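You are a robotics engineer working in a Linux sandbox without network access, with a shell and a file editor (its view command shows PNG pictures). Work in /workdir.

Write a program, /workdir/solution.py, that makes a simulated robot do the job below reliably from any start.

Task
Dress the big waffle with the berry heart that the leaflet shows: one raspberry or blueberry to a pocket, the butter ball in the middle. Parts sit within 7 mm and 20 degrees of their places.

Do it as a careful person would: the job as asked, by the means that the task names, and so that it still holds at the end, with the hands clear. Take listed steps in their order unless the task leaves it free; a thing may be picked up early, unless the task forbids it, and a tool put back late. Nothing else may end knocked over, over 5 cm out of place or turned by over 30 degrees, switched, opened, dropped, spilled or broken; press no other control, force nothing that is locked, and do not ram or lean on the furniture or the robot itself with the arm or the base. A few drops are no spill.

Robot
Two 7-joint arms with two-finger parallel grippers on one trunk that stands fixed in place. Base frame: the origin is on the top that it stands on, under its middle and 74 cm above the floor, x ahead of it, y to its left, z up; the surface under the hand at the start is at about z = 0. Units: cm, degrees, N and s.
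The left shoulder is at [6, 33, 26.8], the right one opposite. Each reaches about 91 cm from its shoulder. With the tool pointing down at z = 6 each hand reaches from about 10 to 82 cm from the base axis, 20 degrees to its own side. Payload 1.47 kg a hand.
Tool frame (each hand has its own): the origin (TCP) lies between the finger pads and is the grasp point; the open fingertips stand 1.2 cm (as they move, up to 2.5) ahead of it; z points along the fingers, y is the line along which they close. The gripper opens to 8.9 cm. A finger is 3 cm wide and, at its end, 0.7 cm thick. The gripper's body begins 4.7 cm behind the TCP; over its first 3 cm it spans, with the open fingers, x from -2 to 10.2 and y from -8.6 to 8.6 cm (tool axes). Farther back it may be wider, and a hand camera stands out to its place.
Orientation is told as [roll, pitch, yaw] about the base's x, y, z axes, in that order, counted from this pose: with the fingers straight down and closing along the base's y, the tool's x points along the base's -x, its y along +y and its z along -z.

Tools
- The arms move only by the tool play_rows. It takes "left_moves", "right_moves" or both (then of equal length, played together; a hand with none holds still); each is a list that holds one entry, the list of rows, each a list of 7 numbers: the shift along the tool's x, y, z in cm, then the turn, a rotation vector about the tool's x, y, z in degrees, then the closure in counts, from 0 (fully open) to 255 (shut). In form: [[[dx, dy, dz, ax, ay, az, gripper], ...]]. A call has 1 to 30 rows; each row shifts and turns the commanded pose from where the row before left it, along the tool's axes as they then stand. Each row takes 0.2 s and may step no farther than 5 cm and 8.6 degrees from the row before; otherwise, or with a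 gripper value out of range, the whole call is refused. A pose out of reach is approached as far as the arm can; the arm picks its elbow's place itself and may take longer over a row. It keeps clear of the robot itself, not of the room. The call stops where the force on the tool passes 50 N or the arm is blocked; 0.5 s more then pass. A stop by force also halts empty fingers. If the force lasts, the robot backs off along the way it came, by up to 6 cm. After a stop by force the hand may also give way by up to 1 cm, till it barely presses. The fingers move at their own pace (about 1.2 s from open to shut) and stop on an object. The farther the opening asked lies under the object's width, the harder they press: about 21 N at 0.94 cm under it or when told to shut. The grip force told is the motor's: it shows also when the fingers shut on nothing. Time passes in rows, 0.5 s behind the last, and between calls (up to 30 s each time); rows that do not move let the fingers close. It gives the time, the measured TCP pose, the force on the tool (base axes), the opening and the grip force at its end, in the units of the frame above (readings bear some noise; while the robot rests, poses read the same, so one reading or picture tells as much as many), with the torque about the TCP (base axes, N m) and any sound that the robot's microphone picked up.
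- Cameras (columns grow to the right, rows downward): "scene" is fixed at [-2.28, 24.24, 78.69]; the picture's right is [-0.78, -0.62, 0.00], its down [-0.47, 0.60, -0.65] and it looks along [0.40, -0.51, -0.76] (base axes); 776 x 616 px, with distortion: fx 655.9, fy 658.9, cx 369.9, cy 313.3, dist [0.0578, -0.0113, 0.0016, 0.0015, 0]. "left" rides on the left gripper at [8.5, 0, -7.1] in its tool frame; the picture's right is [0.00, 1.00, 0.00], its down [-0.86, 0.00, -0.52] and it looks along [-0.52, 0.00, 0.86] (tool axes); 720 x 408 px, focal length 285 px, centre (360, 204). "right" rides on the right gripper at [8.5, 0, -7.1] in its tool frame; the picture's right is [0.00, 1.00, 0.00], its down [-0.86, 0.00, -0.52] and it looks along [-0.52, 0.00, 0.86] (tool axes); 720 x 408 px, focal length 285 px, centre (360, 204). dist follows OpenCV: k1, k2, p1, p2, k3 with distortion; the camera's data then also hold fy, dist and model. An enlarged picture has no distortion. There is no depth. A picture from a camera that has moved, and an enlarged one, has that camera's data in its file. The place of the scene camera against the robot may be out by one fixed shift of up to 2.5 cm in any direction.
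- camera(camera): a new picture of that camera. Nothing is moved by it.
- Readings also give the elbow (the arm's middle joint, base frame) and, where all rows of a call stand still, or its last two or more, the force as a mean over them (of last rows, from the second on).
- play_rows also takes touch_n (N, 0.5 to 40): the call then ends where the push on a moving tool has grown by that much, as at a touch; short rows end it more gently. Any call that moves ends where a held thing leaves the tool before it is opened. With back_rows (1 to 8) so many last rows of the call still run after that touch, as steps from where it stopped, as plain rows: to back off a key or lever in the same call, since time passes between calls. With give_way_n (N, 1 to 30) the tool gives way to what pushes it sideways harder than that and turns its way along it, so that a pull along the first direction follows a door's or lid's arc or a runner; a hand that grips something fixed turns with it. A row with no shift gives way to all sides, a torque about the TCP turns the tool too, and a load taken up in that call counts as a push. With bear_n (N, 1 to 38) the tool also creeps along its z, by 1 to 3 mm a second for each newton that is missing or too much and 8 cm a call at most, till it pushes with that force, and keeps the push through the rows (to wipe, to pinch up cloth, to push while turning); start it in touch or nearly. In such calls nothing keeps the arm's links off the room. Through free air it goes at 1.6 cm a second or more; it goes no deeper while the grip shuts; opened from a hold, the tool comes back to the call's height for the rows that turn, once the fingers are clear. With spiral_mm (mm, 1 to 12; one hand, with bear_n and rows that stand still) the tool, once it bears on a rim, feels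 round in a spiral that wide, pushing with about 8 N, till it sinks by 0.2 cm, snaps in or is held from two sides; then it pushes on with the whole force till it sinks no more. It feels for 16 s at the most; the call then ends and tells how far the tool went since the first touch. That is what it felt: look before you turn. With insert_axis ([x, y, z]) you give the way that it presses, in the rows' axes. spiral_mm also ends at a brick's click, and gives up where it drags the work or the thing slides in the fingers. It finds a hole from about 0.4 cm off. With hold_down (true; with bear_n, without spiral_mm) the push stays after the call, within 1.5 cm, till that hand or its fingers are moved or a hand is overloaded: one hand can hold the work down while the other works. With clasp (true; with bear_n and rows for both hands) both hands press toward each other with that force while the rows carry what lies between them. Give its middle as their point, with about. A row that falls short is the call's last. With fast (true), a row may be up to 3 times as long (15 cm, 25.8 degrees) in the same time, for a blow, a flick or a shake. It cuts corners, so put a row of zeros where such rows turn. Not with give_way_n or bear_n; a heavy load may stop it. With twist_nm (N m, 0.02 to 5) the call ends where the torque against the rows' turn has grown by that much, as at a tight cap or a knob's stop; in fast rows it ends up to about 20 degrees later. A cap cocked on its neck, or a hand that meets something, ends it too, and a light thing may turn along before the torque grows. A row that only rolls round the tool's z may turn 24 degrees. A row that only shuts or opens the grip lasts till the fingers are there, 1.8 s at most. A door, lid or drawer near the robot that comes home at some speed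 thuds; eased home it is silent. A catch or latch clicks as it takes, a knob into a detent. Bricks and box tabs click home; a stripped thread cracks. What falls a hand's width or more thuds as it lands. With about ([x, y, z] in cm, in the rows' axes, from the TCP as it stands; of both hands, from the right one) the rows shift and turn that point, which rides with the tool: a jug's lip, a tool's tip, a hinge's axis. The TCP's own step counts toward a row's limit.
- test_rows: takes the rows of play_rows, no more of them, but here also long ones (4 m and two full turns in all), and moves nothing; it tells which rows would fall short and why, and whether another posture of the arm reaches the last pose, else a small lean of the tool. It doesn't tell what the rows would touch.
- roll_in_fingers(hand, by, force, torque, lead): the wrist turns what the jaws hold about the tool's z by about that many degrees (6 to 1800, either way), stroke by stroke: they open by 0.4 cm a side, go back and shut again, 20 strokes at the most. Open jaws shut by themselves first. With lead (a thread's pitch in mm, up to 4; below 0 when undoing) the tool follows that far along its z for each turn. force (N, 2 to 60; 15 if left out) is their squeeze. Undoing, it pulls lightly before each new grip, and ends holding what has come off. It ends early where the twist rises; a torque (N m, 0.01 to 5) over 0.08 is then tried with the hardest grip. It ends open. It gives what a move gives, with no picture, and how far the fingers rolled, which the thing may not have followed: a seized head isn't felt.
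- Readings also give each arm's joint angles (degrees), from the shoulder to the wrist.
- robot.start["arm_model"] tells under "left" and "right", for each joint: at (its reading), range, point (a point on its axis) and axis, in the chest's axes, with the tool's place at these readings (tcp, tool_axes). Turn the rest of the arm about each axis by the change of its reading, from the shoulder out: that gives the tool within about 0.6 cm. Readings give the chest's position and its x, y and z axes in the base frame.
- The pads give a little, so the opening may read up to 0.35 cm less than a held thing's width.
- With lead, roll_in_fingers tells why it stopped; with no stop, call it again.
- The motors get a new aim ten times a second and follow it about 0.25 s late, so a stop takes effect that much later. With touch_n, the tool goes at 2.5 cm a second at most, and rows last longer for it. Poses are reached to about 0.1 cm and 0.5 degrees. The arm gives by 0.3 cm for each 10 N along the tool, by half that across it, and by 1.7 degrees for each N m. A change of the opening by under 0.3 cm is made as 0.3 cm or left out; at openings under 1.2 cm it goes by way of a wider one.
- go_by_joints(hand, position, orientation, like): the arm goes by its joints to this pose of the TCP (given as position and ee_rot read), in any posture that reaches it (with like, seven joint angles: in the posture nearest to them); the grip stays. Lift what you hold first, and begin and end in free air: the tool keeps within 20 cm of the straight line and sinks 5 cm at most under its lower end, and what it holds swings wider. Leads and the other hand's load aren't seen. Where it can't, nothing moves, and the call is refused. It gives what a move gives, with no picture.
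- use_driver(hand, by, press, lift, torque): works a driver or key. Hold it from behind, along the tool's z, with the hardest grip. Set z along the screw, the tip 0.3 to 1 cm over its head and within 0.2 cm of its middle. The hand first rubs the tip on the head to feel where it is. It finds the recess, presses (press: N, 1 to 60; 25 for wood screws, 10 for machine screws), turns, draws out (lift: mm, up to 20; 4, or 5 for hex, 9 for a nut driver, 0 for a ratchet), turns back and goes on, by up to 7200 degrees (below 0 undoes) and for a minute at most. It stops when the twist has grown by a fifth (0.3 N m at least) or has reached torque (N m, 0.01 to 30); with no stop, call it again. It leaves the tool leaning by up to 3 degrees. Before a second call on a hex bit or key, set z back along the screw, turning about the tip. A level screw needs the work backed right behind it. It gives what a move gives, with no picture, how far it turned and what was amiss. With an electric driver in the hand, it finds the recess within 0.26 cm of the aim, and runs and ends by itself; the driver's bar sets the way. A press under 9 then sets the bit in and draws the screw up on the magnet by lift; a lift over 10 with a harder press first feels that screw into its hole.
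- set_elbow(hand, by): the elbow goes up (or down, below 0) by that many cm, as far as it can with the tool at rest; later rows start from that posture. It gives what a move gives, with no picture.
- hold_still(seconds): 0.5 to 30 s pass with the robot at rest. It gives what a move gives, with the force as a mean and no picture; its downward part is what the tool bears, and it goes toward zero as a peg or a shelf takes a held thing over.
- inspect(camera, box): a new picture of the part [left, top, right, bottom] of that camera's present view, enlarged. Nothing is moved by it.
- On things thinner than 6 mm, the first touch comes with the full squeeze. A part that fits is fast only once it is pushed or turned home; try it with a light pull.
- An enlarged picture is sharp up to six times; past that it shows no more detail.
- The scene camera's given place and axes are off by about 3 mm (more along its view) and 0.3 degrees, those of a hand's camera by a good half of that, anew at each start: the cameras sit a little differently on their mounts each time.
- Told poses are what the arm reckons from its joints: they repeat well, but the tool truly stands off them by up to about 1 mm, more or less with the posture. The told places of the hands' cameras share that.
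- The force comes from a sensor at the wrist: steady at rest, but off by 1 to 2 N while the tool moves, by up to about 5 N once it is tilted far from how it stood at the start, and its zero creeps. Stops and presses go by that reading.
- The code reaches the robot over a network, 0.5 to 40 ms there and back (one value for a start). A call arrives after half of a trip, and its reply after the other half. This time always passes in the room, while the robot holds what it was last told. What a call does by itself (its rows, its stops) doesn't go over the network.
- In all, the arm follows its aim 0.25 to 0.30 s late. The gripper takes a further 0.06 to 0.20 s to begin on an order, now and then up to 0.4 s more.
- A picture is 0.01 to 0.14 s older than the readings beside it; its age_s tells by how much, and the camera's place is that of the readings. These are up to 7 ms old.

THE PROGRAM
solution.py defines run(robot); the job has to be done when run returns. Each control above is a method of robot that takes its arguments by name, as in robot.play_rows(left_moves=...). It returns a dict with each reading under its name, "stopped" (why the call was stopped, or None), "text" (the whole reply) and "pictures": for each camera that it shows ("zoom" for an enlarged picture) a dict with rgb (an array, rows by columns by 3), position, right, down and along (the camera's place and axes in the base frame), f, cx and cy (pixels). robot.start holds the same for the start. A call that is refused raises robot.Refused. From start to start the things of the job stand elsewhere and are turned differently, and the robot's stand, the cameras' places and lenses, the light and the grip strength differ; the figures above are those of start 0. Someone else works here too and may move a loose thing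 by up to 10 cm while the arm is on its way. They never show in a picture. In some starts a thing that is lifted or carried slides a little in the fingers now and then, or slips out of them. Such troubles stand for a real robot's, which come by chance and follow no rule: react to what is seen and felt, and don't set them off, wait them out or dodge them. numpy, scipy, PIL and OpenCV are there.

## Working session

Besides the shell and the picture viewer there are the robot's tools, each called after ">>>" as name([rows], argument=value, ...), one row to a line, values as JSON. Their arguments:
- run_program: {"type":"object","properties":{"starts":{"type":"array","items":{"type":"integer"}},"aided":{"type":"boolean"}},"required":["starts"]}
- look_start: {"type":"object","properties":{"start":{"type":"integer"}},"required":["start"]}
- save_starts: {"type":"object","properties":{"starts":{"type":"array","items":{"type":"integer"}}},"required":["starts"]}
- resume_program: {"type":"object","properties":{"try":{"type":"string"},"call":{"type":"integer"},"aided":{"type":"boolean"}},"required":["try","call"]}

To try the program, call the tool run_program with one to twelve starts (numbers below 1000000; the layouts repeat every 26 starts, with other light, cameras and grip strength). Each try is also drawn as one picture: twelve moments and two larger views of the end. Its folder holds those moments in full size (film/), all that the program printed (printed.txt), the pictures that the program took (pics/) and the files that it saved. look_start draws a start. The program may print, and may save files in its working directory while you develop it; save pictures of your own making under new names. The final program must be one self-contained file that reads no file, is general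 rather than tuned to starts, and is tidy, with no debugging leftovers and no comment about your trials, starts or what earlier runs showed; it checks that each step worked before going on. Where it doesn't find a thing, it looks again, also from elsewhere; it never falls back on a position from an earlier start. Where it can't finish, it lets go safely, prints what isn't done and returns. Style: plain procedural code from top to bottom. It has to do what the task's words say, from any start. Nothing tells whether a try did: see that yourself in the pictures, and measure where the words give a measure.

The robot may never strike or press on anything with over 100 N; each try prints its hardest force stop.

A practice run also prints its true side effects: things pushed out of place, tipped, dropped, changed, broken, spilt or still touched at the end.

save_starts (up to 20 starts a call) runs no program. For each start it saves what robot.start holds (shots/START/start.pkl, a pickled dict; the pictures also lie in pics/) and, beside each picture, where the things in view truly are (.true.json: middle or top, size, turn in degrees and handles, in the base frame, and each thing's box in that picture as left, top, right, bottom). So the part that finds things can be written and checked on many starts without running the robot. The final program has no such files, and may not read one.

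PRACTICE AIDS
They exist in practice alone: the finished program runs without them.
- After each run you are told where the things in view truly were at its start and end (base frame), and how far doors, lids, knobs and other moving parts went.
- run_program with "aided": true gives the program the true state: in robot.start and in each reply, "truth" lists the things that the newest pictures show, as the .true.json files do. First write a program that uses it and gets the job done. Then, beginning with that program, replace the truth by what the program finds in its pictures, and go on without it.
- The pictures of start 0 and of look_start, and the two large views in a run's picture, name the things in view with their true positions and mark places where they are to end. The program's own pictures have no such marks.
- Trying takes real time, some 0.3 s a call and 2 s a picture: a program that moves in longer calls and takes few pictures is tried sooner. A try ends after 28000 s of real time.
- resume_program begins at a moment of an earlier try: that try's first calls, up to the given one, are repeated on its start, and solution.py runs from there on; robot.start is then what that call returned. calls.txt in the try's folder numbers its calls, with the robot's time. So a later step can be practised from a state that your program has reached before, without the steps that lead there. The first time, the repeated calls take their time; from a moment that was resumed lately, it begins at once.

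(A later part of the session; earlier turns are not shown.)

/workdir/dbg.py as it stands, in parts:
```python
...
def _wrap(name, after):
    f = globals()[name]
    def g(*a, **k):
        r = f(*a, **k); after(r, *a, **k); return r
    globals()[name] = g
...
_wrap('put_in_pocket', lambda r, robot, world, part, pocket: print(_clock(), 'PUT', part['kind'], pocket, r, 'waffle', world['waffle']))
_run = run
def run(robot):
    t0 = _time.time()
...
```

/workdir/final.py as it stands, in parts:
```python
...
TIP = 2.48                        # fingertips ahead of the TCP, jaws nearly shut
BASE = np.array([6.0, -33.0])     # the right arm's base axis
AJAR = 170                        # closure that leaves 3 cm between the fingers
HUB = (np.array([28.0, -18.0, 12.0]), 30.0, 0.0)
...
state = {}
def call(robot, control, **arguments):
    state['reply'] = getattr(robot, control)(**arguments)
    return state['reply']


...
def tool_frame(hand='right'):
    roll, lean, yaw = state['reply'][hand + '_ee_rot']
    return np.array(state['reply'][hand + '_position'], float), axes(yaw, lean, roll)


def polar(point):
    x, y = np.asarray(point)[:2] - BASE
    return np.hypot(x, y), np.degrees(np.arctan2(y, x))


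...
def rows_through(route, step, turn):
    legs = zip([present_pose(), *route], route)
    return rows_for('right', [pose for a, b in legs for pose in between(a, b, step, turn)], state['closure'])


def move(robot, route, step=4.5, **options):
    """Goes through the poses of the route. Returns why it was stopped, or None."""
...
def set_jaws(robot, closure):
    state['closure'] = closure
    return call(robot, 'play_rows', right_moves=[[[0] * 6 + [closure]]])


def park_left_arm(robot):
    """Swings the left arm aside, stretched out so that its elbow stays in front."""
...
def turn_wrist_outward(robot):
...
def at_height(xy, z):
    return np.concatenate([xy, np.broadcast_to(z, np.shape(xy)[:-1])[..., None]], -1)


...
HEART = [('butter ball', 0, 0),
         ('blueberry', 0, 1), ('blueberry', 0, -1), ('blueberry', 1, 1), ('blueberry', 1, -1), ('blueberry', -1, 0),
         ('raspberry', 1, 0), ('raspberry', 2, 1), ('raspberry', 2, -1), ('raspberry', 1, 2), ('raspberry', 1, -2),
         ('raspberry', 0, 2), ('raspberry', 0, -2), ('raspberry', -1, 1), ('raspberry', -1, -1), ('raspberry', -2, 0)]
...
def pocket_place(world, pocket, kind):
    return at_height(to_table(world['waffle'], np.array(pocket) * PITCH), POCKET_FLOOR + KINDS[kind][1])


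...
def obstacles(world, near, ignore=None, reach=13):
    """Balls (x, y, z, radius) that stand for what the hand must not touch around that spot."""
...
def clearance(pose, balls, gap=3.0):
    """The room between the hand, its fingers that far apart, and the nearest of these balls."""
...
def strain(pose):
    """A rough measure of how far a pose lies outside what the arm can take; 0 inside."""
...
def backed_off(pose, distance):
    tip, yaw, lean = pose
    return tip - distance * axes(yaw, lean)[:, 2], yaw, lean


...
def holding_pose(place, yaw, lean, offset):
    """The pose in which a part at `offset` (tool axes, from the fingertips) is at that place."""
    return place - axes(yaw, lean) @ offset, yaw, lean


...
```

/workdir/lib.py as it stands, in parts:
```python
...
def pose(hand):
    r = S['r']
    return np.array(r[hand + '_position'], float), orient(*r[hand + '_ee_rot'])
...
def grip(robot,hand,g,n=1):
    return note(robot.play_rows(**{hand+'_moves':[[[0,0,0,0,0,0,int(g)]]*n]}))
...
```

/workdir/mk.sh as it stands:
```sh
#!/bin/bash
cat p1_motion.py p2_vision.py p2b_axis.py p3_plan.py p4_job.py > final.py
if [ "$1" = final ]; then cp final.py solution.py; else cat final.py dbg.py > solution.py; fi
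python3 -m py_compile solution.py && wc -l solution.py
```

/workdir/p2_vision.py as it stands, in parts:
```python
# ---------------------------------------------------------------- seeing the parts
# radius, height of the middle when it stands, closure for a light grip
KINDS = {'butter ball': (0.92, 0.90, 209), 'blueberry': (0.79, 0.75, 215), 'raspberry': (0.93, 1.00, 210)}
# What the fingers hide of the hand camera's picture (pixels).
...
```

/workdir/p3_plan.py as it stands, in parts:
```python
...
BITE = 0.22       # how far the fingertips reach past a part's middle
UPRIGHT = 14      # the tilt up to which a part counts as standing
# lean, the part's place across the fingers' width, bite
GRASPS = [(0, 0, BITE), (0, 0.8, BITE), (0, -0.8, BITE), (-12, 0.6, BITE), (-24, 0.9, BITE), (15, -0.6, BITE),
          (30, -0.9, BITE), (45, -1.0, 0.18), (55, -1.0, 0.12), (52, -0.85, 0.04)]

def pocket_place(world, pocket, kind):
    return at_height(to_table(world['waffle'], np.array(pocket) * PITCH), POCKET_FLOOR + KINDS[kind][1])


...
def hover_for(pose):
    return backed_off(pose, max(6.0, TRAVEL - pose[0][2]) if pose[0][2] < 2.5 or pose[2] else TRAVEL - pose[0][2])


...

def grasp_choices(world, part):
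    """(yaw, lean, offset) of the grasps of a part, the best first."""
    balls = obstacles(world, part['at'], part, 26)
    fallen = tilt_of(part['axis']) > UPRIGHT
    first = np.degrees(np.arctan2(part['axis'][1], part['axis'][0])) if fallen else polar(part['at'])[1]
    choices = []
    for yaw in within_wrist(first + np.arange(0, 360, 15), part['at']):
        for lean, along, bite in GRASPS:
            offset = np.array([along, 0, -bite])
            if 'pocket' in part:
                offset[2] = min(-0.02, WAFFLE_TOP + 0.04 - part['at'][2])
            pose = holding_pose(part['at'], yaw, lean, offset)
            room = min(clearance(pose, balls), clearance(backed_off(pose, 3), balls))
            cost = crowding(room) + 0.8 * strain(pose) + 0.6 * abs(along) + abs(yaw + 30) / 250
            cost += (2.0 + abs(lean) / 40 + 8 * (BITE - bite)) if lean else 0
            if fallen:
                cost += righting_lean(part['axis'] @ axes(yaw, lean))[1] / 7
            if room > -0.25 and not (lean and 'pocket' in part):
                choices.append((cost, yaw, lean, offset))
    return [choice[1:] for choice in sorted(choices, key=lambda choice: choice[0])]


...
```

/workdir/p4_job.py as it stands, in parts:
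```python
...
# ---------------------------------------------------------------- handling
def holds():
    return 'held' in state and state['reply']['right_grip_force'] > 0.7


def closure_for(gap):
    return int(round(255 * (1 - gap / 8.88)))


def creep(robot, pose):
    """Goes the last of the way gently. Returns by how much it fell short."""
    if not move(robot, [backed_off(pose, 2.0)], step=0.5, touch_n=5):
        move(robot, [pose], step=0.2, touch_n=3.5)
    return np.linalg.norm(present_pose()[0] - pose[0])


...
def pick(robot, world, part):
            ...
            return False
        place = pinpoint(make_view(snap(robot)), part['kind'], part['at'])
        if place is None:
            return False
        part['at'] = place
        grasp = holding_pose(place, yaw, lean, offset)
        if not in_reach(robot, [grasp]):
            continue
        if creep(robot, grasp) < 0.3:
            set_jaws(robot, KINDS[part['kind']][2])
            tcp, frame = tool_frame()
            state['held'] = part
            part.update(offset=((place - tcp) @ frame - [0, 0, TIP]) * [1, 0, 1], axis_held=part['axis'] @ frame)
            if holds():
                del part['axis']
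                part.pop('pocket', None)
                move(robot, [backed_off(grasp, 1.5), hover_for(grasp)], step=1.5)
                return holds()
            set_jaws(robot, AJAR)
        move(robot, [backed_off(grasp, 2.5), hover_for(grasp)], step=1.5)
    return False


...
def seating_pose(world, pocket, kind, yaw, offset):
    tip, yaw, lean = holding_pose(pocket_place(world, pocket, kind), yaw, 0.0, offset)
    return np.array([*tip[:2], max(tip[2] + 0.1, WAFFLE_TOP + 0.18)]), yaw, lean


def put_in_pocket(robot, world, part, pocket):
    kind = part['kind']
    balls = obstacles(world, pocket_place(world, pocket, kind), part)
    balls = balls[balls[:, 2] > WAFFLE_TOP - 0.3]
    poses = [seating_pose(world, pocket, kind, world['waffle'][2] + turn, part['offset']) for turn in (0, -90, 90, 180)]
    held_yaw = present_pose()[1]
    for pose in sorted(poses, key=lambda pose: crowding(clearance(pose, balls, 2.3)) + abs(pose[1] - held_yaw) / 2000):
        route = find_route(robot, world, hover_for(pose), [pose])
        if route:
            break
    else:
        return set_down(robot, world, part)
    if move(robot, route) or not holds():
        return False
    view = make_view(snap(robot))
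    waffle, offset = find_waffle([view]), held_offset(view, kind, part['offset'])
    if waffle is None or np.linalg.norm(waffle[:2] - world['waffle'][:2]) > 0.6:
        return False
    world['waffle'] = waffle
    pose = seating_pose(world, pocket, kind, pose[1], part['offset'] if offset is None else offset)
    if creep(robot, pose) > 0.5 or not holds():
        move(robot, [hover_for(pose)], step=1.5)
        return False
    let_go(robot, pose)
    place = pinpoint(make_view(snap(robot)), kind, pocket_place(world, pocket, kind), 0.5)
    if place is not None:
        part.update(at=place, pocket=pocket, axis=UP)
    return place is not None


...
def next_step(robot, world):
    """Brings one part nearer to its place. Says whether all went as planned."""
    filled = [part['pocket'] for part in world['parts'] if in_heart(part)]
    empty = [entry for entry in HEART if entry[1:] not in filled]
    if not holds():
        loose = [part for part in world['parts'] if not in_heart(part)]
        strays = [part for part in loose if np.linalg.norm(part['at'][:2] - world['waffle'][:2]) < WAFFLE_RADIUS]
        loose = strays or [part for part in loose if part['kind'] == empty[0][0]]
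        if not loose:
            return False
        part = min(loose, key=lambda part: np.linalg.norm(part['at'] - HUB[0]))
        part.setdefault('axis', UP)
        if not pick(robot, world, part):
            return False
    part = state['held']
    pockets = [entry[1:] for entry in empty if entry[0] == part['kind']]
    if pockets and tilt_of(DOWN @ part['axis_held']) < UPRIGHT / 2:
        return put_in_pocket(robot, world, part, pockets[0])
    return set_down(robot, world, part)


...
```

```bash
cd /workdir; cat > probe_base.py <<'EOF'

def run(robot):
    import re
    state.update(reply=robot.start, closure=AJAR)
    out=open('log.txt','w')
    def P(*a): print(*a,file=out,flush=True)
    park_left_arm(robot); turn_wrist_outward(robot)
    move(robot,[HUB])
    def test(route):
        rows=rows_through(route,14,45); t=robot.test_rows(right_moves=[rows])['text']
        if 'every row' in t: return 'ok'
        m=re.search(r'row (\d+): ([^;]*); short by ([\d.]+) cm and ([\d.]+)',t)
        return 'r%d:%s:%s'%(int(m[1])-len(rows),m[2].split()[-1],m[3]) if m else t[:200]
    for at in ([14.9,-30.8,.75],[10.6,-25.0,.75]):
        at=np.array(at); az=polar(at)[1]
        for rel,leans,alongs in ((0,(30,40,45,50,55),(-.6,-1.0)),(180,(-18,-22,-26,-30,-34),(.5,.9))):
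            stage=(at_height(BASE+26*np.array([np.cos(np.radians(az)),np.sin(np.radians(az))]),12),az+rel,0)
            P(at,rel,move(robot,[stage]),state['reply']['right_joint angles'])
            for lean in leans:
                L=[]
                for along in alongs:
                  for d in (-12,0,12):
                    g=holding_pose(at,az+rel+d,lean,np.array([along,0,-.15]))
                    L.append(test([(stage[0],g[1],lean),backed_off(g,6),g]))
                  L.append('|')
                P('  lean',lean,' '.join(L))
EOF
cat final.py probe_base.py > solution.py
```

```text
(no output)
```

>>> run_program(starts=[11], aided=true)

```text
start 11: the program ran to its end; ended at 33 s after 133 calls; force stops 0; side effects: none; picture: runs/038_start11/film.png
truly, at the start (base frame, cm): raspberry middle [25.5, -6.1, 1.4], turned -11.0 degrees; raspberry middle [39.1, -6.4, 1.4], turned -116.0 degrees; raspberry middle [40.3, -2.7, 1.4], turned -2.0 degrees; blueberry middle [26.6, -1.5, 1.2], turned 93.0 degrees; raspberry middle [13.2, -3.1, 1.0], turned 128.0 degrees; blueberry middle [44.9, -2.7, 1.2], turned -54.0 degrees; raspberry middle [14.7, -24.1, 1.0], turned 4.0 degrees; raspberry middle [9.2, -20.4, 1.0], turned -98.0 degrees; blueberry middle [36.6, -21.2, 0.8], turned 80.0 degrees; butter ball middle [40.4, -12.7, 1.3], turned -100.0 degrees; blueberry middle [14.9, -30.8, 0.8], turned 30.0 degrees; raspberry middle [19.8, -3.0, 1.4], turned 39.0 degrees; blueberry middle [29.4, -17.9, 0.8], turned -1.0 degrees; raspberry middle [46.5, -25.7, 1.0], turned 26.0 degrees; raspberry middle [40.7, -18.9, 1.0], turned -89.0 degrees; fruit dish middle [32.8, -7.1, 0.6], turned -90.0 degrees
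truly, at the end (base frame, cm): raspberry middle [25.5, -6.1, 1.4], turned -11.0 degrees; raspberry middle [39.1, -6.4, 1.4], turned -116.0 degrees; raspberry middle [40.3, -2.7, 1.4], turned -2.0 degrees; blueberry middle [26.6, -1.5, 1.2], turned 93.0 degrees; raspberry middle [13.2, -3.1, 1.0], turned 128.0 degrees; blueberry middle [44.9, -2.7, 1.2], turned -54.0 degrees; raspberry middle [14.7, -24.1, 1.0], turned 4.0 degrees; raspberry middle [9.2, -20.4, 1.0], turned -98.0 degrees; blueberry middle [36.6, -21.2, 0.8], turned 80.0 degrees; butter ball middle [40.4, -12.7, 1.3], turned -100.0 degrees; raspberry middle [19.8, -3.0, 1.4], turned 39.0 degrees; raspberry middle [0.4, -16.2, 1.0], turned -41.0 degrees; blueberry middle [29.4, -17.9, 0.8], turned -1.0 degrees; raspberry middle [46.5, -25.7, 1.0], turned 26.0 degrees; raspberry middle [40.7, -18.9, 1.0], turned -89.0 degrees; fruit dish middle [32.8, -7.1, 0.6], turned -90.0 degrees
```

```bash
cd /workdir; cat $(ls -d runs/* | tail -1)/log.txt
```

```text
[ 14.9  -30.8    0.75] 0 None [-79.9, 24.0, 108.8, 138.6, 151.4, -53.3, 34.8]
  lean 30 r0:body:3.9 r0:body:3.9 r0:body:3.9 | r0:body:4.0 r0:body:3.9 r0:body:4.1 |
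  lean 40 r0:body:0.6 ok r0:body:0.4 | r0:body:2.4 r0:body:1.8 r0:body:2.1 |
  lean 45 ok ok ok | r0:body:1.9 r0:body:1.3 r0:body:1.6 |
  lean 50 ok ok ok | r0:body:1.6 ok r0:body:1.3 |
  lean 55 ok ok ok | r0:body:1.3 ok ok |
[ 14.9  -30.8    0.75] 180 None [-62.1, 62.0, 110.5, 144.9, 122.1, -78.1, -109.5]
  lean -18 r-1:body:1.7 r-1:body:2.1 r-1:body:2.1 | r-1:body:2.8 r-1:body:2.9 r-1:body:3.1 |
  lean -22 r0:body:3.9 r0:body:2.9 r0:body:3.4 | r0:body:4.9 r0:body:3.9 r0:body:4.4 |
  lean -26 r0:body:3.3 r0:body:2.4 r0:body:2.8 | r0:body:4.1 r0:body:3.3 r0:body:3.6 |
  lean -30 r0:body:2.8 r0:body:1.4 r0:body:2.4 | r0:body:3.4 r0:body:2.6 r0:body:3.0 |
  lean -34 r0:body:2.4 ok r0:body:1.9 | r0:body:2.9 r0:body:2.3 r0:body:2.6 |
[ 10.6  -25.     0.75] 0 None [-41.4, 15.8, 111.6, 137.5, 160.9, -50.1, 23.2]
  lean 30 r0:body:3.5 r0:body:3.4 r0:body:3.4 | r0:body:3.9 r0:body:3.9 r0:body:4.0 |
  lean 40 ok ok ok | ok ok ok |
  lean 45 ok ok ok | ok ok ok |
  lean 50 ok ok ok | ok ok ok |
  lean 55 ok ok ok | ok ok ok |
[ 10.6  -25.     0.75] 180 None [-15.8, 61.8, 110.3, 144.6, 122.4, -78.0, -109.7]
  lean -18 r-1:body:1.4 r-1:body:1.7 r-1:body:1.9 | r-1:body:2.6 r-1:body:2.7 r-1:body:2.1 |
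  lean -22 ok ok ok | r0:body:2.9 ok ok |
  lean -26 ok ok ok | r0:body:2.4 ok ok |
  lean -30 ok ok ok | ok ok ok |
  lean -34 ok ok ok | ok ok ok |
```

```bash
cd /workdir; grep -a WORLD runs/018_start115/log.txt | head -2; cat > t13.py <<'EOF'
from final import *
import re
np.set_printoptions(suppress=True, precision=2, linewidth=200)
for name,waffle,at,kind in (('11',[30.8,-36,0],[14.8,-30.9,.75],'blueberry'),('11b',[35.8,-36,0],[14.8,-30.9,.75],'blueberry'),('14',[30.8,-41,0],[15.3,-31.4,1.0],'raspberry')):
    world={'waffle':np.array(waffle,float),'tray':None,'leaflet':np.array([52,-25,0.]),'clutter':np.zeros((0,3)),'parts':[]}
    for k,i,j in HEART[:5]: world['parts'].append({'kind':k,'at':pocket_place(world,(i,j),k)})
    at=np.array(at); balls=obstacles(world,at,None,26); az=polar(at)[1]
    for lean in (40,45,50,55,60,65):
        print(name,lean,[round(clearance(holding_pose(at,az+d,lean,np.array([-.85,0,-.2])),balls),2) for d in (-15,0,15)],round(strain(holding_pose(at,az,lean,np.array([-.85,0,-.2]))),2))
EOF
python3 t13.py; grep -a -A12 "14.8" runs/018_start115/log.txt | head -20 | cut -c1-200
```

```text
t=39 WORLD 9 pics 16 parts 0 seated; waffle [ 30.75 -36.11   0.21] tray [32.8 -7.2  0.5] leaflet [ 50. -23.   0.] mount [-0.16 -0.2   0.38 -0.12  0.02 -0.09] clutter 1355
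t=39 WORLD 9 pics 16 parts 0 seated; waffle [ 30.75 -36.11   0.21] tray [32.8 -7.2  0.5] leaflet [ 50. -23.   0.] mount [-0.16 -0.2   0.38 -0.12  0.02 -0.09] clutter 1355
11 40 [np.float64(1.8), np.float64(1.46), np.float64(0.84)] 2.61
11 45 [np.float64(1.43), np.float64(1.13), np.float64(0.53)] 1.4
11 50 [np.float64(1.05), np.float64(0.66), np.float64(0.15)] 0.19
11 55 [np.float64(0.68), np.float64(0.17), np.float64(-0.19)] 0
11 60 [np.float64(-0.18), np.float64(-0.3), np.float64(-0.45)] 0
11 65 [np.float64(-0.45), np.float64(-0.45), np.float64(-0.45)] 0
11b 40 [np.float64(4.5), np.float64(4.22), np.float64(3.5)] 2.61
11b 45 [np.float64(3.62), np.float64(3.73), np.float64(3.12)] 1.4
11b 50 [np.float64(2.74), np.float64(3.01), np.float64(2.72)] 0.19
11b 55 [np.float64(1.79), np.float64(2.12), np.float64(2.26)] 0
11b 60 [np.float64(0.4), np.float64(0.77), np.float64(1.7)] 0
11b 65 [np.float64(-0.45), np.float64(-0.45), np.float64(0.87)] 0
14 40 [np.float64(2.17), np.float64(1.98), np.float64(1.98)] 2.22
14 45 [np.float64(1.78), np.float64(1.65), np.float64(1.65)] 1.01
14 50 [np.float64(1.4), np.float64(1.3), np.float64(1.3)] 0
14 55 [np.float64(0.94), np.float64(0.93), np.float64(0.94)] 0
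14 60 [np.float64(0.07), np.float64(0.47), np.float64(0.55)] 0
14 65 [np.float64(-0.45), np.float64(-0.33), np.float64(0.17)] 0
t=144 PICK blueberry [ 14.8  -30.93   0.75] -> False None gf 0.1 open 1.99 tests 159
t=175 WORLD 9 pics 16 parts 4 seated; waffle [ 30.72 -36.1    0.22] tray [32.8 -7.2  0.5] leaflet [ 50. -23.   0.] mount [-0.16 -0.2   0.38 -0.12  0.02 -0.09] clutter 1395
t=175 PICK blueberry [ 14.82 -30.94   0.75] -> False None gf 0.0 open 3.0 tests 298
t=207 WORLD 9 pics 16 parts 4 seated; waffle [ 30.73 -36.09   0.24] tray [32.8 -7.2  0.5] leaflet [ 49.8 -23.2   0. ] mount [-0.16 -0.2   0.38 -0.12  0.02 -0.09] clutter 1375
t=207 PICK blueberry [ 14.82 -30.93   0.75] -> False None gf 0.1 open 3.0 tests 437
t=240 WORLD 9 pics 16 parts 4 seated; waffle [ 30.75 -36.12   0.21] tray [32.8 -7.2  0.5] leaflet [ 49.8 -23.2   0. ] mount [-0.16 -0.2   0.38 -0.12  0.02 -0.09] clutter 1357
t=240 PICK blueberry [ 14.83 -30.89   0.75] -> False None gf 0.0 open 3.0 tests 576
t=272 WORLD 9 pics 16 parts 4 seated; waffle [ 30.75 -36.11   0.21] tray [32.8 -7.2  0.5] leaflet [ 50.  -23.2   0. ] mount [-0.16 -0.2   0.38 -0.12  0.02 -0.09] clutter 1369
t=272 PICK blueberry [ 14.81 -30.93   0.75] -> False None gf 0.0 open 3.0 tests 715
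t=305 WORLD 9 pics 16 parts 4 seated; waffle [ 30.76 -36.08   0.22] tray [32.8 -7.2  0.5] leaflet [ 50. -23.   0.] mount [-0.16 -0.2   0.38 -0.12  0.02 -0.09] clutter 1402
t=305 PICK blueberry [ 14.82 -30.93   0.75] -> False None gf 0.1 open 3.0 tests 854
t=338 WORLD 9 pics 16 parts 4 seated; waffle [ 30.72 -36.08   0.22] tray [32.8 -7.2  0.5] leaflet [ 49.8 -23.2   0. ] mount [-0.16 -0.2   0.38 -0.12  0.02 -0.09] clutter 1426
t=338 PICK blueberry [ 14.78 -30.96   0.75] -> False None gf 0.0 open 3.0 tests 993
t=370 WORLD 9 pics 16 parts 4 seated; waffle [ 30.72 -36.11   0.17] tray [32.8 -7.2  0.5] leaflet [ 49.8 -23.    0. ] mount [-0.16 -0.2   0.38 -0.12  0.02 -0.09] clutter 1387
t=370 PICK blueberry [ 14.84 -30.87   0.75] -> False None gf 0.1 open 3.0 tests 1132
t=403 WORLD 9 pics 16 parts 4 seated; waffle [ 30.74 -36.14   0.26] tray [32.8 -7.2  0.5] leaflet [ 49.8 -23.2   0. ] mount [-0.16 -0.2   0.38 -0.12  0.02 -0.09] clutter 1398
```

```bash
cd /workdir; python3 - <<'EOF'
import re
s=open('p2_vision.py').read()
s=s.replace("""# radius, height of the middle when it stands, closure for a light grip
KINDS = {'butter ball': (0.92, 0.90, 209), 'blueberry': (0.79, 0.75, 215), 'raspberry': (0.93, 1.00, 210)}""",
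"""# radius, height of the middle when it stands, closure that just clears it
KINDS = {'butter ball': (0.92, 0.90, 199), 'blueberry': (0.79, 0.75, 205), 'raspberry': (0.93, 1.00, 199)}""")
open('p2_vision.py','w').write(s)

s=open('p3_plan.py').read()
a=s.index("# lean, the part's place across"); b=s.index("def pocket_place")
s=s[:a]+"""LEANS = [(-12, BITE), (-24, BITE), (15, BITE), (30, BITE), (45, BITE), (53, 0.2), (53, 0.1), (55, 0.0)]   # with their bites


"""+s[b:]
s=s.replace('''def grasp_choices(world, part):''','''def grasps(kind):
    """Leans, each with the part's place on the pads: off their middle as far as their lower corners need."""
    result = [(0, np.array([along, 0, -BITE])) for along in (0, 0.8, -0.8)]
    for lean, bite in LEANS:
        drop = KINDS[kind][1] - 0.12 - bite * np.cos(np.radians(lean))
        along = max(0, 1.5 - drop / abs(np.sin(np.radians(lean))))
        result.append((lean, np.array([-np.sign(lean) * along, 0, -bite])))
    return result


def grasp_choices(world, part):''')
s=s.replace('''        for lean, along, bite in GRASPS:
            offset = np.array([along, 0, -bite])
''','''        for lean, offset in grasps(part['kind']):
            along, bite = offset[0], -offset[2]
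''')
open('p3_plan.py','w').write(s)

s=open('p4_job.py').read()
s=s.replace('''def holds():
    return 'held' in state and state['reply']['right_grip_force'] > 0.7
''','''def holds():
    return 'held' in state and state['reply']['right_grip_force'] > 0.45
''')
s=s.replace('''def creep(robot, pose):''','''def grip(robot, kind):
    """Closes on a soft part with 2 to 3 N. Says whether it is between the fingers.

    Jaws that stop short of the opening asked may go on to their full squeeze. So a short
    order sets them closing, and the next row asks for the width at which they will stop:
    a change too small to be made, which leaves the light press as it is."""
    clear = KINDS[kind][2]
    for press in (9, 10, 11):
        set_jaws(robot, clear)
        reply = call(robot, 'play_rows', right_moves=[[[0, 0, -0.1, 0, 0, 0, clear + press],
                                                      [0, 0, 0.1, 0, 0, 0, clear + 4]]])
        reply = set_jaws(robot, closure_for(reply['right_opening']))
        if reply['right_grip_force'] > 1.1:
            return True
        set_jaws(robot, AJAR)
    return False


def creep(robot, pose):''')
s=s.replace('''        if creep(robot, grasp) < 0.3:
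            set_jaws(robot, KINDS[part['kind']][2])
            tcp, frame = tool_frame()
            state['held'] = part
            part.update(offset=((place - tcp) @ frame - [0, 0, TIP]) * [1, 0, 1], axis_held=part['axis'] @ frame)
            if holds():
                del part['axis']
                part.pop('pocket', None)
                move(robot, [backed_off(grasp, 1.5), hover_for(grasp)], step=1.5)
                return holds()
            set_jaws(robot, AJAR)
        move(robot, [backed_off(grasp, 2.5), hover_for(grasp)], step=1.5)
''','''        if creep(robot, grasp) < 0.3 and grip(robot, part['kind']):
            tcp, frame = tool_frame()
            state['held'] = part
            part.update(offset=((place - tcp) @ frame - [0, 0, TIP]) * [1, 0, 1], axis_held=part.pop('axis') @ frame)
            part.pop('pocket', None)
            move(robot, [backed_off(grasp, 1.5), hover_for(grasp)], step=1.5)
            return holds()
        move(robot, [backed_off(grasp, 2.5), hover_for(grasp)], step=1.5)
''')
s=s.replace("pose = seating_pose(world, pocket, kind, pose[1], part['offset'] if offset is None else offset)","pose = seating_pose(world, pocket, kind, pose[1], part['offset'])")
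s=s.replace("part = min(loose, key=lambda part: np.linalg.norm(part['at'] - HUB[0]))","part = min(loose, key=lambda part: polar(part['at'])[0])")
open('p4_job.py','w').write(s)
s=open('dbg.py').read()
s=s.replace("_run = run\n","_wrap('grip', lambda r, robot, kind: print('   grip', r, state['reply']['right_opening'], state['reply']['right_grip_force']))\n_run = run\n")
open('dbg.py','w').write(s)
EOF
./mk.sh
```

```text
1014 solution.py
```

>>> run_program(starts=[115,40,34,43,120,27], aided=true)

```text
start 115: the program ran to its end; ended at 331 s after 1291 calls; force stops 0; side effects: none; picture: runs/039_start115/film.png
truly, at the start (base frame, cm): raspberry middle [25.5, -6.1, 1.4], turned -11.0 degrees; raspberry middle [39.1, -6.4, 1.4], turned -116.0 degrees; raspberry middle [40.3, -2.7, 1.4], turned -2.0 degrees; blueberry middle [26.6, -1.5, 1.2], turned 93.0 degrees; raspberry middle [13.2, -3.1, 1.0], turned 128.0 degrees; blueberry middle [44.9, -2.7, 1.2], turned -54.0 degrees; raspberry middle [14.7, -24.1, 1.0], turned 4.0 degrees; raspberry middle [9.2, -20.4, 1.0], turned -98.0 degrees; blueberry middle [36.6, -21.2, 0.8], turned 80.0 degrees; butter ball middle [40.4, -12.7, 1.3], turned -100.0 degrees; blueberry middle [14.9, -30.8, 0.8], turned 30.0 degrees; raspberry middle [19.8, -3.0, 1.4], turned 39.0 degrees; raspberry middle [0.4, -16.2, 1.0], turned -41.0 degrees; blueberry middle [29.4, -17.9, 0.8], turned -1.0 degrees; raspberry middle [46.5, -25.7, 1.0], turned 26.0 degrees; raspberry middle [40.7, -18.9, 1.0], turned -89.0 degrees
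truly, at the end (base frame, cm): raspberry middle [25.5, -6.1, 1.4], turned -11.0 degrees; raspberry middle [39.1, -6.4, 1.4], turned -116.0 degrees; raspberry middle [40.3, -2.7, 1.4], turned -2.0 degrees; blueberry middle [26.6, -1.5, 1.2], turned 92.0 degrees; raspberry middle [13.2, -3.1, 1.0], turned 128.0 degrees; blueberry middle [44.9, -2.7, 1.2], turned -54.0 degrees; raspberry middle [14.7, -24.1, 1.0], turned 4.0 degrees; raspberry middle [9.2, -20.4, 1.0], turned -98.0 degrees; blueberry middle [36.6, -21.2, 0.8], turned 80.0 degrees; butter ball middle [30.8, -36.0, 3.3], turned -98.0 degrees; blueberry middle [14.9, -30.8, 0.8], turned 30.0 degrees; raspberry middle [19.8, -3.0, 1.4], turned 39.0 degrees; raspberry middle [0.4, -16.2, 1.0], turned -41.0 degrees; blueberry middle [29.4, -17.9, 0.8], turned -1.0 degrees; raspberry middle [46.5, -25.7, 1.0], turned 26.0 degrees; raspberry middle [40.7, -18.9, 1.0], turned -89.0 degrees
{'STOPPED': 0, 'SHORT': 0, 'False': 8, 'WORLD': 10, 'SET ': 0, 'CRASH': 0}
END t=331 real 914 []

start 40: the program ran to its end; ended at 565 s after 443 calls; force stops 0; side effects: none; picture: runs/039_start40/film.png
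truly, at the start (base frame, cm): raspberry middle [28.8, -15.9, 1.4], turned 96.0 degrees; raspberry middle [34.1, -7.0, 1.4], turned -79.0 degrees; blueberry middle [48.8, -23.1, 0.8], turned 68.0 degrees; raspberry middle [11.5, -3.4, 1.0], turned -105.0 degrees; blueberry middle [47.3, -10.8, 1.2], turned -115.0 degrees; raspberry middle [20.2, -13.7, 1.0], turned 127.0 degrees; raspberry middle [50.5, -17.0, 1.4], turned 92.0 degrees; blueberry middle [6.5, -18.4, 0.8], turned 115.0 degrees; butter ball middle [32.4, -15.8, 1.3], turned 95.0 degrees; blueberry middle [30.6, -23.3, 0.8], turned -71.0 degrees; raspberry middle [37.6, -26.6, 1.0], turned 11.0 degrees; raspberry middle [49.6, -7.1, 1.4], turned 17.0 degrees; blueberry middle [26.1, -26.8, 0.8], turned 16.0 degrees; raspberry middle [15.3, -31.4, 1.0], turned -10.0 degrees; raspberry middle [51.9, -11.2, 1.4], turned -114.0 degrees; mini mould middle [41.8, 0.4, 0.7], turned -90.0 degrees
truly, at the end (base frame, cm): raspberry middle [41.2, -43.6, 3.4], turned -73.0 degrees; raspberry middle [35.7, -46.3, 3.4], turned -180.0 degrees; raspberry middle [38.6, -40.9, 3.4], turned -173.0 degrees; blueberry middle [38.7, -43.7, 3.2], turned 102.0 degrees; raspberry middle [38.5, -46.3, 3.4], turned 128.0 degrees; blueberry middle [33.3, -40.9, 3.2], turned -84.0 degrees; raspberry middle [41.1, -38.1, 3.4], turned -35.0 degrees; raspberry middle [33.1, -38.4, 3.4], turned 43.0 degrees; blueberry middle [35.8, -38.4, 3.2], turned 44.0 degrees; butter ball middle [35.9, -40.9, 3.3], turned 124.0 degrees; blueberry middle [38.7, -38.1, 3.2], turned -46.0 degrees; raspberry middle [35.9, -35.5, 3.4], turned 107.0 degrees; raspberry middle [33.3, -43.6, 3.4], turned 108.0 degrees; blueberry middle [35.9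, -43.7, 3.2], turned -49.0 degrees; raspberry middle [38.5, -35.5, 3.4], turned -64.0 degrees; raspberry middle [30.6, -40.9, 3.4], turned -108.0 degrees
{'STOPPED': 0, 'SHORT': 0, 'False': 2, 'WORLD': 3, 'SET ': 1, 'CRASH': 0}
END t=565 real 645 []

start 34: the program ran to its end; ended at 570 s after 450 calls; force stops 0; side effects: none; picture: runs/039_start34/film.png
truly, at the start (base frame, cm): raspberry middle [34.1, -18.0, 1.0], turned -65.0 degrees; raspberry middle [3.1, -15.6, 1.0], turned 102.0 degrees; raspberry middle [16.6, -19.0, 1.0], turned 58.0 degrees; blueberry middle [26.7, -12.7, 1.2], turned 62.0 degrees; raspberry middle [28.5, -21.2, 1.0], turned -177.0 degrees; blueberry middle [11.7, -5.4, 0.8], turned 35.0 degrees; raspberry middle [46.4, -31.6, 1.0], turned 24.0 degrees; raspberry middle [19.2, -7.3, 1.4], turned -84.0 degrees; blueberry middle [10.6, -25.0, 0.8], turned -143.0 degrees; butter ball middle [43.6, -8.7, 1.3], turned 167.0 degrees; blueberry middle [35.2, -0.8, 1.2], turned -170.0 degrees; raspberry middle [18.7, -12.4, 1.4], turned 27.0 degrees; raspberry middle [37.9, -13.3, 1.4], turned -168.0 degrees; blueberry middle [44.3, -3.5, 1.2], turned -56.0 degrees; raspberry middle [23.3, -8.7, 1.4], turned -120.0 degrees; raspberry middle [12.4, -14.8, 1.0], turned -57.0 degrees
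truly, at the end (base frame, cm): raspberry middle [27.3, -33.5, 3.4], turned -125.0 degrees; raspberry middle [35.7, -33.0, 3.4], turned -80.0 degrees; raspberry middle [33.1, -35.9, 3.4], turned 96.0 degrees; blueberry middle [30.4, -38.7, 3.2], turned -122.0 degrees; raspberry middle [33.0, -41.2, 3.4], turned -11.0 degrees; blueberry middle [30.3, -33.5, 3.2], turned -71.0 degrees; raspberry middle [25.0, -36.1, 3.4], turned 38.0 degrees; raspberry middle [29.9, -30.5, 3.4], turned 93.0 degrees; blueberry middle [33.1, -33.2, 3.2], turned 114.0 degrees; butter ball middle [30.4, -35.9, 3.3], turned -165.0 degrees; blueberry middle [33.2, -38.8, 3.2], turned 61.0 degrees; raspberry middle [32.7, -30.4, 3.4], turned 147.0 degrees; raspberry middle [27.7, -38.7, 3.4], turned -140.0 degrees; blueberry middle [27.7, -36.0, 3.2], turned -16.0 degrees; raspberry middle [30.5, -41.4, 3.4], turned -82.0 degrees; raspberry middle [35.7, -38.5, 3.4], turned -23.0 degrees
{'STOPPED': 0, 'SHORT': 0, 'False': 1, 'WORLD': 3, 'SET ': 2, 'CRASH': 0}
END t=570 real 672 [('rasp', 60), ('blue', 55), ('blue', 55)]

start 43: the program ran to its end; ended at 601 s after 471 calls; force stops 0; side effects: none; picture: runs/039_start43/film.png
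truly, at the start (base frame, cm): raspberry middle [43.4, 13.4, 1.4], turned -112.0 degrees; raspberry middle [48.3, 14.1, 1.4], turned -77.0 degrees; raspberry middle [9.7, 9.3, 1.0], turned 57.0 degrees; blueberry middle [45.1, 9.0, 1.2], turned -87.0 degrees; raspberry middle [13.8, 8.4, 1.0], turned 161.0 degrees; blueberry middle [46.3, -5.7, 0.8], turned 123.0 degrees; raspberry middle [51.3, 8.8, 1.4], turned 117.0 degrees; raspberry middle [46.3, 3.3, 1.4], turned -39.0 degrees; blueberry middle [31.5, 6.4, 1.2], turned -163.0 degrees; butter ball middle [50.8, -4.3, 0.9], turned -5.0 degrees; blueberry middle [40.5, -3.5, 0.8], turned 58.0 degrees; raspberry middle [14.3, 2.4, 1.0], turned -119.0 degrees; raspberry middle [24.6, 4.3, 1.4], turned 93.0 degrees; blueberry middle [11.6, -10.5, 0.8], turned -9.0 degrees; raspberry middle [19.1, -10.2, 1.0], turned -37.0 degrees; raspberry middle [31.7, -6.3, 1.0], turned 147.0 degrees
truly, at the end (base frame, cm): raspberry middle [33.0, -18.4, 3.4], turned -167.0 degrees; raspberry middle [30.3, -20.9, 3.4], turned 138.0 degrees; raspberry middle [35.9, -15.6, 3.4], turned 73.0 degrees; blueberry middle [33.2, -20.9, 3.2], turned -42.0 degrees; raspberry middle [38.4, -26.4, 3.4], turned -87.0 degrees; blueberry middle [38.6, -23.8, 3.2], turned 144.0 degrees; raspberry middle [33.2, -23.8, 3.4], turned 146.0 degrees; raspberry middle [35.9, -26.4, 3.4], turned -126.0 degrees; blueberry middle [38.7, -18.2, 3.2], turned -131.0 degrees; butter ball middle [35.9, -21.0, 3.3], turned 5.0 degrees; blueberry middle [35.7, -23.8, 3.2], turned 2.0 degrees; raspberry middle [41.3, -18.3, 3.4], turned -92.0 degrees; raspberry middle [38.4, -15.5, 3.4], turned -180.0 degrees; blueberry middle [36.0, -18.2, 3.2], turned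 90.0 degrees; raspberry middle [38.6, -21.0, 3.4], turned -6.0 degrees; raspberry middle [41.2, -23.8, 3.4], turned -171.0 degrees
{'STOPPED': 2, 'SHORT': 0, 'False': 1, 'WORLD': 3, 'SET ': 4, 'CRASH': 0}
END t=601 real 701 []

start 120: the program ran to its end; ended at 606 s after 476 calls; force stops 0; side effects: none; picture: runs/039_start120/film.png
truly, at the start (base frame, cm): raspberry middle [11.2, 1.2, 1.0], turned 84.0 degrees; raspberry middle [50.3, 8.5, 1.4], turned 112.0 degrees; raspberry middle [50.2, -11.1, 1.0], turned 173.0 degrees; blueberry middle [51.1, 2.2, 1.2], turned -127.0 degrees; raspberry middle [30.4, -4.3, 1.0], turned -115.0 degrees; blueberry middle [46.6, 6.1, 1.2], turned 146.0 degrees; raspberry middle [44.5, 2.4, 1.4], turned -176.0 degrees; raspberry middle [17.4, 10.7, 1.0], turned -64.0 degrees; blueberry middle [25.0, 11.8, 1.2], turned -106.0 degrees; butter ball middle [52.0, -3.1, 0.9], turned 85.0 degrees; blueberry middle [46.8, -5.1, 0.8], turned 57.0 degrees; raspberry middle [37.0, -3.7, 1.0], turned -132.0 degrees; raspberry middle [14.2, -10.8, 1.0], turned 107.0 degrees; blueberry middle [26.1, 7.6, 1.2], turned 106.0 degrees; raspberry middle [41.9, -2.9, 1.0], turned 65.0 degrees; raspberry middle [42.5, 8.8, 1.4], turned 8.0 degrees
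truly, at the end (base frame, cm): raspberry middle [41.0, -18.4, 3.4], turned -56.0 degrees; raspberry middle [30.4, -21.1, 3.4], turned 145.0 degrees; raspberry middle [35.8, -26.5, 3.4], turned -170.0 degrees; blueberry middle [33.2, -21.1, 3.2], turned -147.0 degrees; raspberry middle [41.2, -23.8, 3.4], turned -89.0 degrees; blueberry middle [38.5, -23.8, 3.2], turned -177.0 degrees; raspberry middle [33.0, -18.3, 3.4], turned -82.0 degrees; raspberry middle [38.5, -26.5, 3.4], turned -126.0 degrees; blueberry middle [38.3, -18.4, 3.2], turned -1.0 degrees; butter ball middle [35.9, -21.1, 3.3], turned 80.0 degrees; blueberry middle [35.8, -23.7, 3.2], turned 170.0 degrees; raspberry middle [38.5, -15.7, 3.4], turned -13.0 degrees; raspberry middle [38.5, -21.1, 3.4], turned 145.0 degrees; blueberry middle [35.8, -18.4, 3.2], turned 44.0 degrees; raspberry middle [35.8, -15.7, 3.4], turned 112.0 degrees; raspberry middle [33.1, -23.8, 3.4], turned -54.0 degrees
{'STOPPED': 3, 'SHORT': 0, 'False': 4, 'WORLD': 3, 'SET ': 1, 'CRASH': 0}
END t=606 real 700 []

start 27: the program ran to its end; ended at 583 s after 620 calls; force stops 0; side effects: none; picture: runs/039_start27/film.png
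truly, at the start (base frame, cm): raspberry middle [26.3, -6.1, 1.4], turned -29.0 degrees; raspberry middle [34.1, -19.9, 1.0], turned 109.0 degrees; raspberry middle [13.8, -24.1, 1.0], turned -50.0 degrees; blueberry middle [25.1, -21.0, 0.8], turned -120.0 degrees; raspberry middle [2.0, -11.6, 1.0], turned -39.0 degrees; blueberry middle [12.3, -12.0, 0.8], turned 36.0 degrees; raspberry middle [6.6, 5.0, 1.0], turned 113.0 degrees; raspberry middle [46.4, -6.0, 1.4], turned 143.0 degrees; blueberry middle [11.0, -5.4, 0.8], turned 28.0 degrees; butter ball middle [41.2, -1.3, 1.3], turned 117.0 degrees; blueberry middle [41.9, -10.1, 1.2], turned 123.0 degrees; raspberry middle [22.1, -11.6, 1.4], turned -90.0 degrees; raspberry middle [47.0, -9.9, 1.4], turned -52.0 degrees; blueberry middle [34.2, -10.8, 1.2], turned -43.0 degrees; raspberry middle [46.3, -18.6, 1.0], turned 160.0 degrees; raspberry middle [46.5, -22.6, 1.0], turned 122.0 degrees
truly, at the end (base frame, cm): raspberry middle [33.6, -41.4, 3.4], turned -82.0 degrees; raspberry middle [33.6, -30.6, 3.4], turned 55.0 degrees; raspberry middle [36.3, -33.4, 3.4], turned -17.0 degrees; blueberry middle [31.0, -38.9, 3.2], turned 0.0 degrees; raspberry middle [33.7, -36.1, 3.4], turned -108.0 degrees; blueberry middle [31.0, -33.3, 3.2], turned -19.0 degrees; raspberry middle [30.9, -30.7, 3.4], turned 112.0 degrees; raspberry middle [25.6, -36.1, 3.4], turned 142.0 degrees; blueberry middle [33.6, -33.4, 3.2], turned 7.0 degrees; butter ball middle [31.0, -35.9, 3.3], turned 122.0 degrees; blueberry middle [28.3, -36.2, 3.2], turned -32.0 degrees; raspberry middle [36.2, -38.8, 3.4], turned 5.0 degrees; raspberry middle [28.1, -38.8, 3.4], turned -126.0 degrees; blueberry middle [33.7, -38.9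, 3.2], turned -36.0 degrees; raspberry middle [28.2, -33.4, 3.4], turned 173.0 degrees; raspberry middle [30.9, -41.5, 3.4], turned 123.0 degrees
{'STOPPED': 0, 'SHORT': 0, 'False': 3, 'WORLD': 5, 'SET ': 1, 'CRASH': 0}
END t=583 real 729 []
```

```bash
cd /workdir; for d in runs/039*; do echo $d; cat $d/printed.txt; grep -a -E "STOPPED|SHORT|False|WORLD|SET |CRASH|SOUND|Error" $d/log.txt | cut -c1-170 | head -24; done
```

```text
runs/039_start115
{'STOPPED': 0, 'SHORT': 0, 'False': 8, 'WORLD': 10, 'SET ': 0, 'CRASH': 0}
END t=331 real 914 []
t=39 WORLD 9 pics 16 parts 0 seated; waffle [ 30.74 -36.11   0.18] tray [32.8 -7.2  0.5] leaflet [ 50. -23.   0.] mount [-0.15 -0.22  0.38 -0.17  0.01 -0.07] clutter 1347
t=39 WORLD 9 pics 16 parts 0 seated; waffle [ 30.74 -36.11   0.18] tray [32.8 -7.2  0.5] leaflet [ 50. -23.   0.] mount [-0.15 -0.22  0.38 -0.17  0.01 -0.07] clutter 1347
t=68 PICK blueberry [ 14.79 -30.96   0.75] -> False None gf 0.1 open 2.31 tests 141
t=97 WORLD 9 pics 16 parts 1 seated; waffle [ 30.73 -36.11   0.18] tray [32.8 -7.2  0.5] leaflet [ 50. -23.   0.] mount [-0.15 -0.22  0.38 -0.17  0.01 -0.07] clutter 1386
t=97 PICK blueberry [ 14.83 -30.86   0.75] -> False None gf 0.1 open 2.92 tests 277
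t=129 WORLD 9 pics 16 parts 1 seated; waffle [ 30.74 -36.12   0.2 ] tray [32.8 -7.2  0.5] leaflet [ 50. -23.   0.] mount [-0.15 -0.22  0.38 -0.17  0.01 -0.07] clutter 141
t=129 PICK blueberry [ 14.81 -30.94   0.75] -> False None gf 0.0 open 2.92 tests 413
t=162 WORLD 9 pics 16 parts 1 seated; waffle [ 30.76 -36.11   0.2 ] tray [32.8 -7.2  0.5] leaflet [ 50.  -23.2   0. ] mount [-0.15 -0.22  0.38 -0.17  0.01 -0.07] clutter 
t=162 PICK blueberry [ 14.79 -30.92   0.75] -> False None gf 0.1 open 2.92 tests 549
t=194 WORLD 9 pics 16 parts 1 seated; waffle [ 30.73 -36.13   0.14] tray [32.8 -7.2  0.5] leaflet [ 49.8 -23.2   0. ] mount [-0.15 -0.22  0.38 -0.17  0.01 -0.07] clutter 
t=194 PICK blueberry [ 14.82 -30.91   0.75] -> False None gf 0.1 open 2.92 tests 685
t=226 WORLD 9 pics 16 parts 1 seated; waffle [ 30.73 -36.1    0.18] tray [32.8 -7.2  0.5] leaflet [ 50. -23.   0.] mount [-0.15 -0.22  0.38 -0.17  0.01 -0.07] clutter 140
t=226 PICK blueberry [ 14.8  -30.92   0.75] -> False None gf 0.0 open 2.92 tests 821
t=258 WORLD 9 pics 16 parts 1 seated; waffle [ 30.74 -36.11   0.16] tray [32.8 -7.2  0.5] leaflet [ 49.8 -23.2   0. ] mount [-0.15 -0.22  0.38 -0.17  0.01 -0.07] clutter 
t=258 PICK blueberry [ 14.8  -30.93   0.75] -> False None gf 0.0 open 2.92 tests 957
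t=290 WORLD 9 pics 16 parts 1 seated; waffle [ 30.75 -36.09   0.2 ] tray [32.8 -7.2  0.5] leaflet [ 49.8 -23.2   0. ] mount [-0.15 -0.22  0.38 -0.17  0.01 -0.07] clutter 
t=290 PICK blueberry [ 14.8  -30.93   0.75] -> False None gf 0.1 open 2.92 tests 1093
t=322 WORLD 9 pics 16 parts 1 seated; waffle [ 30.72 -36.11   0.21] tray [32.8 -7.2  0.5] leaflet [ 49.8 -23.    0. ] mount [-0.15 -0.22  0.38 -0.17  0.01 -0.07] clutter 
runs/039_start120
{'STOPPED': 3, 'SHORT': 0, 'False': 4, 'WORLD': 3, 'SET ': 1, 'CRASH': 0}
END t=606 real 700 []
t=42 WORLD 9 pics 16 parts 0 seated; waffle [ 35.72 -21.12   0.09] tray [37.8  7.8 -0.5] leaflet [55.  -8.2  0. ] mount [-0.12 -0.03  0.38  0.03 -0.08  0.12] clutter 1513
t=42 WORLD 9 pics 16 parts 0 seated; waffle [ 35.72 -21.12   0.09] tray [37.8  7.8 -0.5] leaflet [55.  -8.2  0. ] mount [-0.12 -0.03  0.38  0.03 -0.08  0.12] clutter 1513
   grip False 2.95 0.0
t=126 PICK blueberry [24.93 11.63  1.15] -> False None gf 0.1 open 2.95 tests 15
t=150 WORLD 9 pics 16 parts 2 seated; waffle [ 35.74 -21.15   0.03] tray [37.8  7.8 -0.5] leaflet [55. -8.  0.] mount [-0.12 -0.03  0.38  0.03 -0.08  0.12] clutter 1553
   STOPPED t=248.9 stopped in row 11 (right hand): the force on the tool changed by as much as was asked; the commanded pose now lies on the row's line, as far along as t
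   grip False 2.92 0.1
   STOPPED t=272.1 stopped in row 11 (right hand): the force on the tool changed by as much as was asked; the commanded pose now lies on the row's line, as far along as t
   grip False 2.95 0.0
   STOPPED t=295.3 stopped in row 11 (right hand): the force on the tool changed by as much as was asked; the commanded pose now lies on the row's line, as far along as t
t=579 SET raspberry [19.28 -7.42  1.  ] True tests 91
runs/039_start27
{'STOPPED': 0, 'SHORT': 0, 'False': 3, 'WORLD': 5, 'SET ': 1, 'CRASH': 0}
END t=583 real 729 []
t=40 WORLD 9 pics 16 parts 0 seated; waffle [ 30.92 -36.15   0.22] tray [32.8 -7.2  0.5] leaflet [ 50.4 -23.8   1. ] mount [-0.04 -0.   -0.26  0.16  0.    0.06] clutter 1
t=40 WORLD 9 pics 16 parts 0 seated; waffle [ 30.92 -36.15   0.22] tray [32.8 -7.2  0.5] leaflet [ 50.4 -23.8   1. ] mount [-0.04 -0.   -0.26  0.16  0.    0.06] clutter 1
t=201 PUT blueberry (-1, 0) False waffle [ 30.86 -36.08   0.44]
t=228 WORLD 9 pics 16 parts 6 seated; waffle [ 30.92 -36.14   0.12] tray [32.8 -7.2  0.5] leaflet [ 50.4 -23.4   0. ] mount [-0.04 -0.   -0.26  0.16  0.    0.06] clutter 
t=260 SET raspberry [ 28.78 -19.17   1.  ] True tests 47
t=260 PICK raspberry [  2.08 -11.73   1.  ] -> False None gf 0.1 open 2.24 tests 197
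t=285 WORLD 9 pics 16 parts 6 seated; waffle [ 30.92 -36.13   0.13] tray [32.8 -7.2  0.5] leaflet [ 50.4 -23.8   1. ] mount [-0.04 -0.   -0.26  0.16  0.    0.06] clutter 
t=423 PICK raspberry [6.77 4.65 1.  ] -> False None gf 0.0 open 3.0 tests 230
t=448 WORLD 9 pics 16 parts 11 seated; waffle [ 30.95 -36.13   0.06] tray [32.8 -7.2  0.5] leaflet [ 50.4 -23.8   1. ] mount [-0.04 -0.   -0.26  0.16  0.    0.06] clutter
runs/039_start34
{'STOPPED': 0, 'SHORT': 0, 'False': 1, 'WORLD': 3, 'SET ': 2, 'CRASH': 0}
END t=570 real 672 [('rasp', 60), ('blue', 55), ('blue', 55)]
t=38 WORLD 9 pics 16 parts 0 seated; waffle [ 30.6  -36.     0.14] tray [32.6 -7.   0.5] leaflet [ 49.8 -23.    0. ] mount [ 0.14 -0.01 -0.11  0.06  0.1  -0.05] clutter 1
t=38 WORLD 9 pics 16 parts 0 seated; waffle [ 30.6  -36.     0.14] tray [32.6 -7.   0.5] leaflet [ 49.8 -23.    0. ] mount [ 0.14 -0.01 -0.11  0.06  0.1  -0.05] clutter 1
t=98 SET blueberry [29.68 -8.22  1.15] True tests 27
t=185 PUT blueberry (1, 1) False waffle [ 30.45 -35.99   0.86]
t=212 WORLD 9 pics 16 parts 4 seated; waffle [ 30.46 -35.98   0.55] tray [32.6 -7.   0.5] leaflet [ 49.8 -22.8   0. ] mount [ 0.14 -0.01 -0.11  0.06  0.1  -0.05] clutter 
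t=238 SET blueberry [28.58 -8.5   1.15] True tests 47
runs/039_start40
{'STOPPED': 0, 'SHORT': 0, 'False': 2, 'WORLD': 3, 'SET ': 1, 'CRASH': 0}
END t=565 real 645 []
t=40 WORLD 9 pics 16 parts 0 seated; waffle [ 35.8  -40.85  -0.1 ] tray [ 37.8 -12.    0.5] leaflet [ 55.  -28.2   0. ] mount [-0.07  0.05 -0.11  0.04 -0.01  0.16] clutte
t=40 WORLD 9 pics 16 parts 0 seated; waffle [ 35.8  -40.85  -0.1 ] tray [ 37.8 -12.    0.5] leaflet [ 55.  -28.2   0. ] mount [-0.07  0.05 -0.11  0.04 -0.01  0.16] clutte
   grip False 2.91 0.0
t=71 PICK butter ball [ 32.31 -15.69   1.3 ] -> False None gf 0.1 open 2.91 tests 5
t=94 WORLD 9 pics 16 parts 0 seated; waffle [ 35.8  -40.87  -0.13] tray [ 37.8 -12.    0.5] leaflet [ 55.  -28.2   0. ] mount [-0.07  0.05 -0.11  0.04 -0.01  0.16] clutte
t=280 SET raspberry [16.93 -5.82  1.  ] True tests 46
runs/039_start43
{'STOPPED': 2, 'SHORT': 0, 'False': 1, 'WORLD': 3, 'SET ': 4, 'CRASH': 0}
END t=601 real 701 []
t=42 WORLD 9 pics 16 parts 0 seated; waffle [ 35.75 -21.07   0.03] tray [37.8  7.8 -0.5] leaflet [55. -8.  0.] mount [ 0.16  0.07  0.   -0.01  0.01 -0.04] clutter 1529
t=42 WORLD 9 pics 16 parts 0 seated; waffle [ 35.75 -21.07   0.03] tray [37.8  7.8 -0.5] leaflet [55. -8.  0.] mount [ 0.16  0.07  0.   -0.01  0.01 -0.04] clutter 1529
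   STOPPED t=196.1 stopped in row 11 (right hand): the force on the tool changed by as much as was asked; the commanded pose now lies on the row's line, as far along as t
t=200 SET blueberry [15.75 -5.92  0.75] True tests 30
t=429 SET raspberry [19.1  -7.07  1.  ] True tests 75
t=483 SET raspberry [19.38 -7.22  1.  ] True tests 85
   STOPPED t=529.0 stopped in row 12 (right hand): the force on the tool changed by as much as was asked; the commanded pose now lies on the row's line, as far along as t
t=533 SET raspberry [19.08 -7.2   1.  ] True tests 95
t=556 PUT raspberry (-2, 0) False waffle [ 35.68 -21.08   0.22]
t=582 WORLD 9 pics 15 parts 15 seated; waffle [ 35.74 -21.07   0.38] tray [37.6  8.  -0.5] leaflet [55.  -8.2  0. ] mount [ 0.16  0.07  0.   -0.01  0.01 -0.04] clutter 15
```

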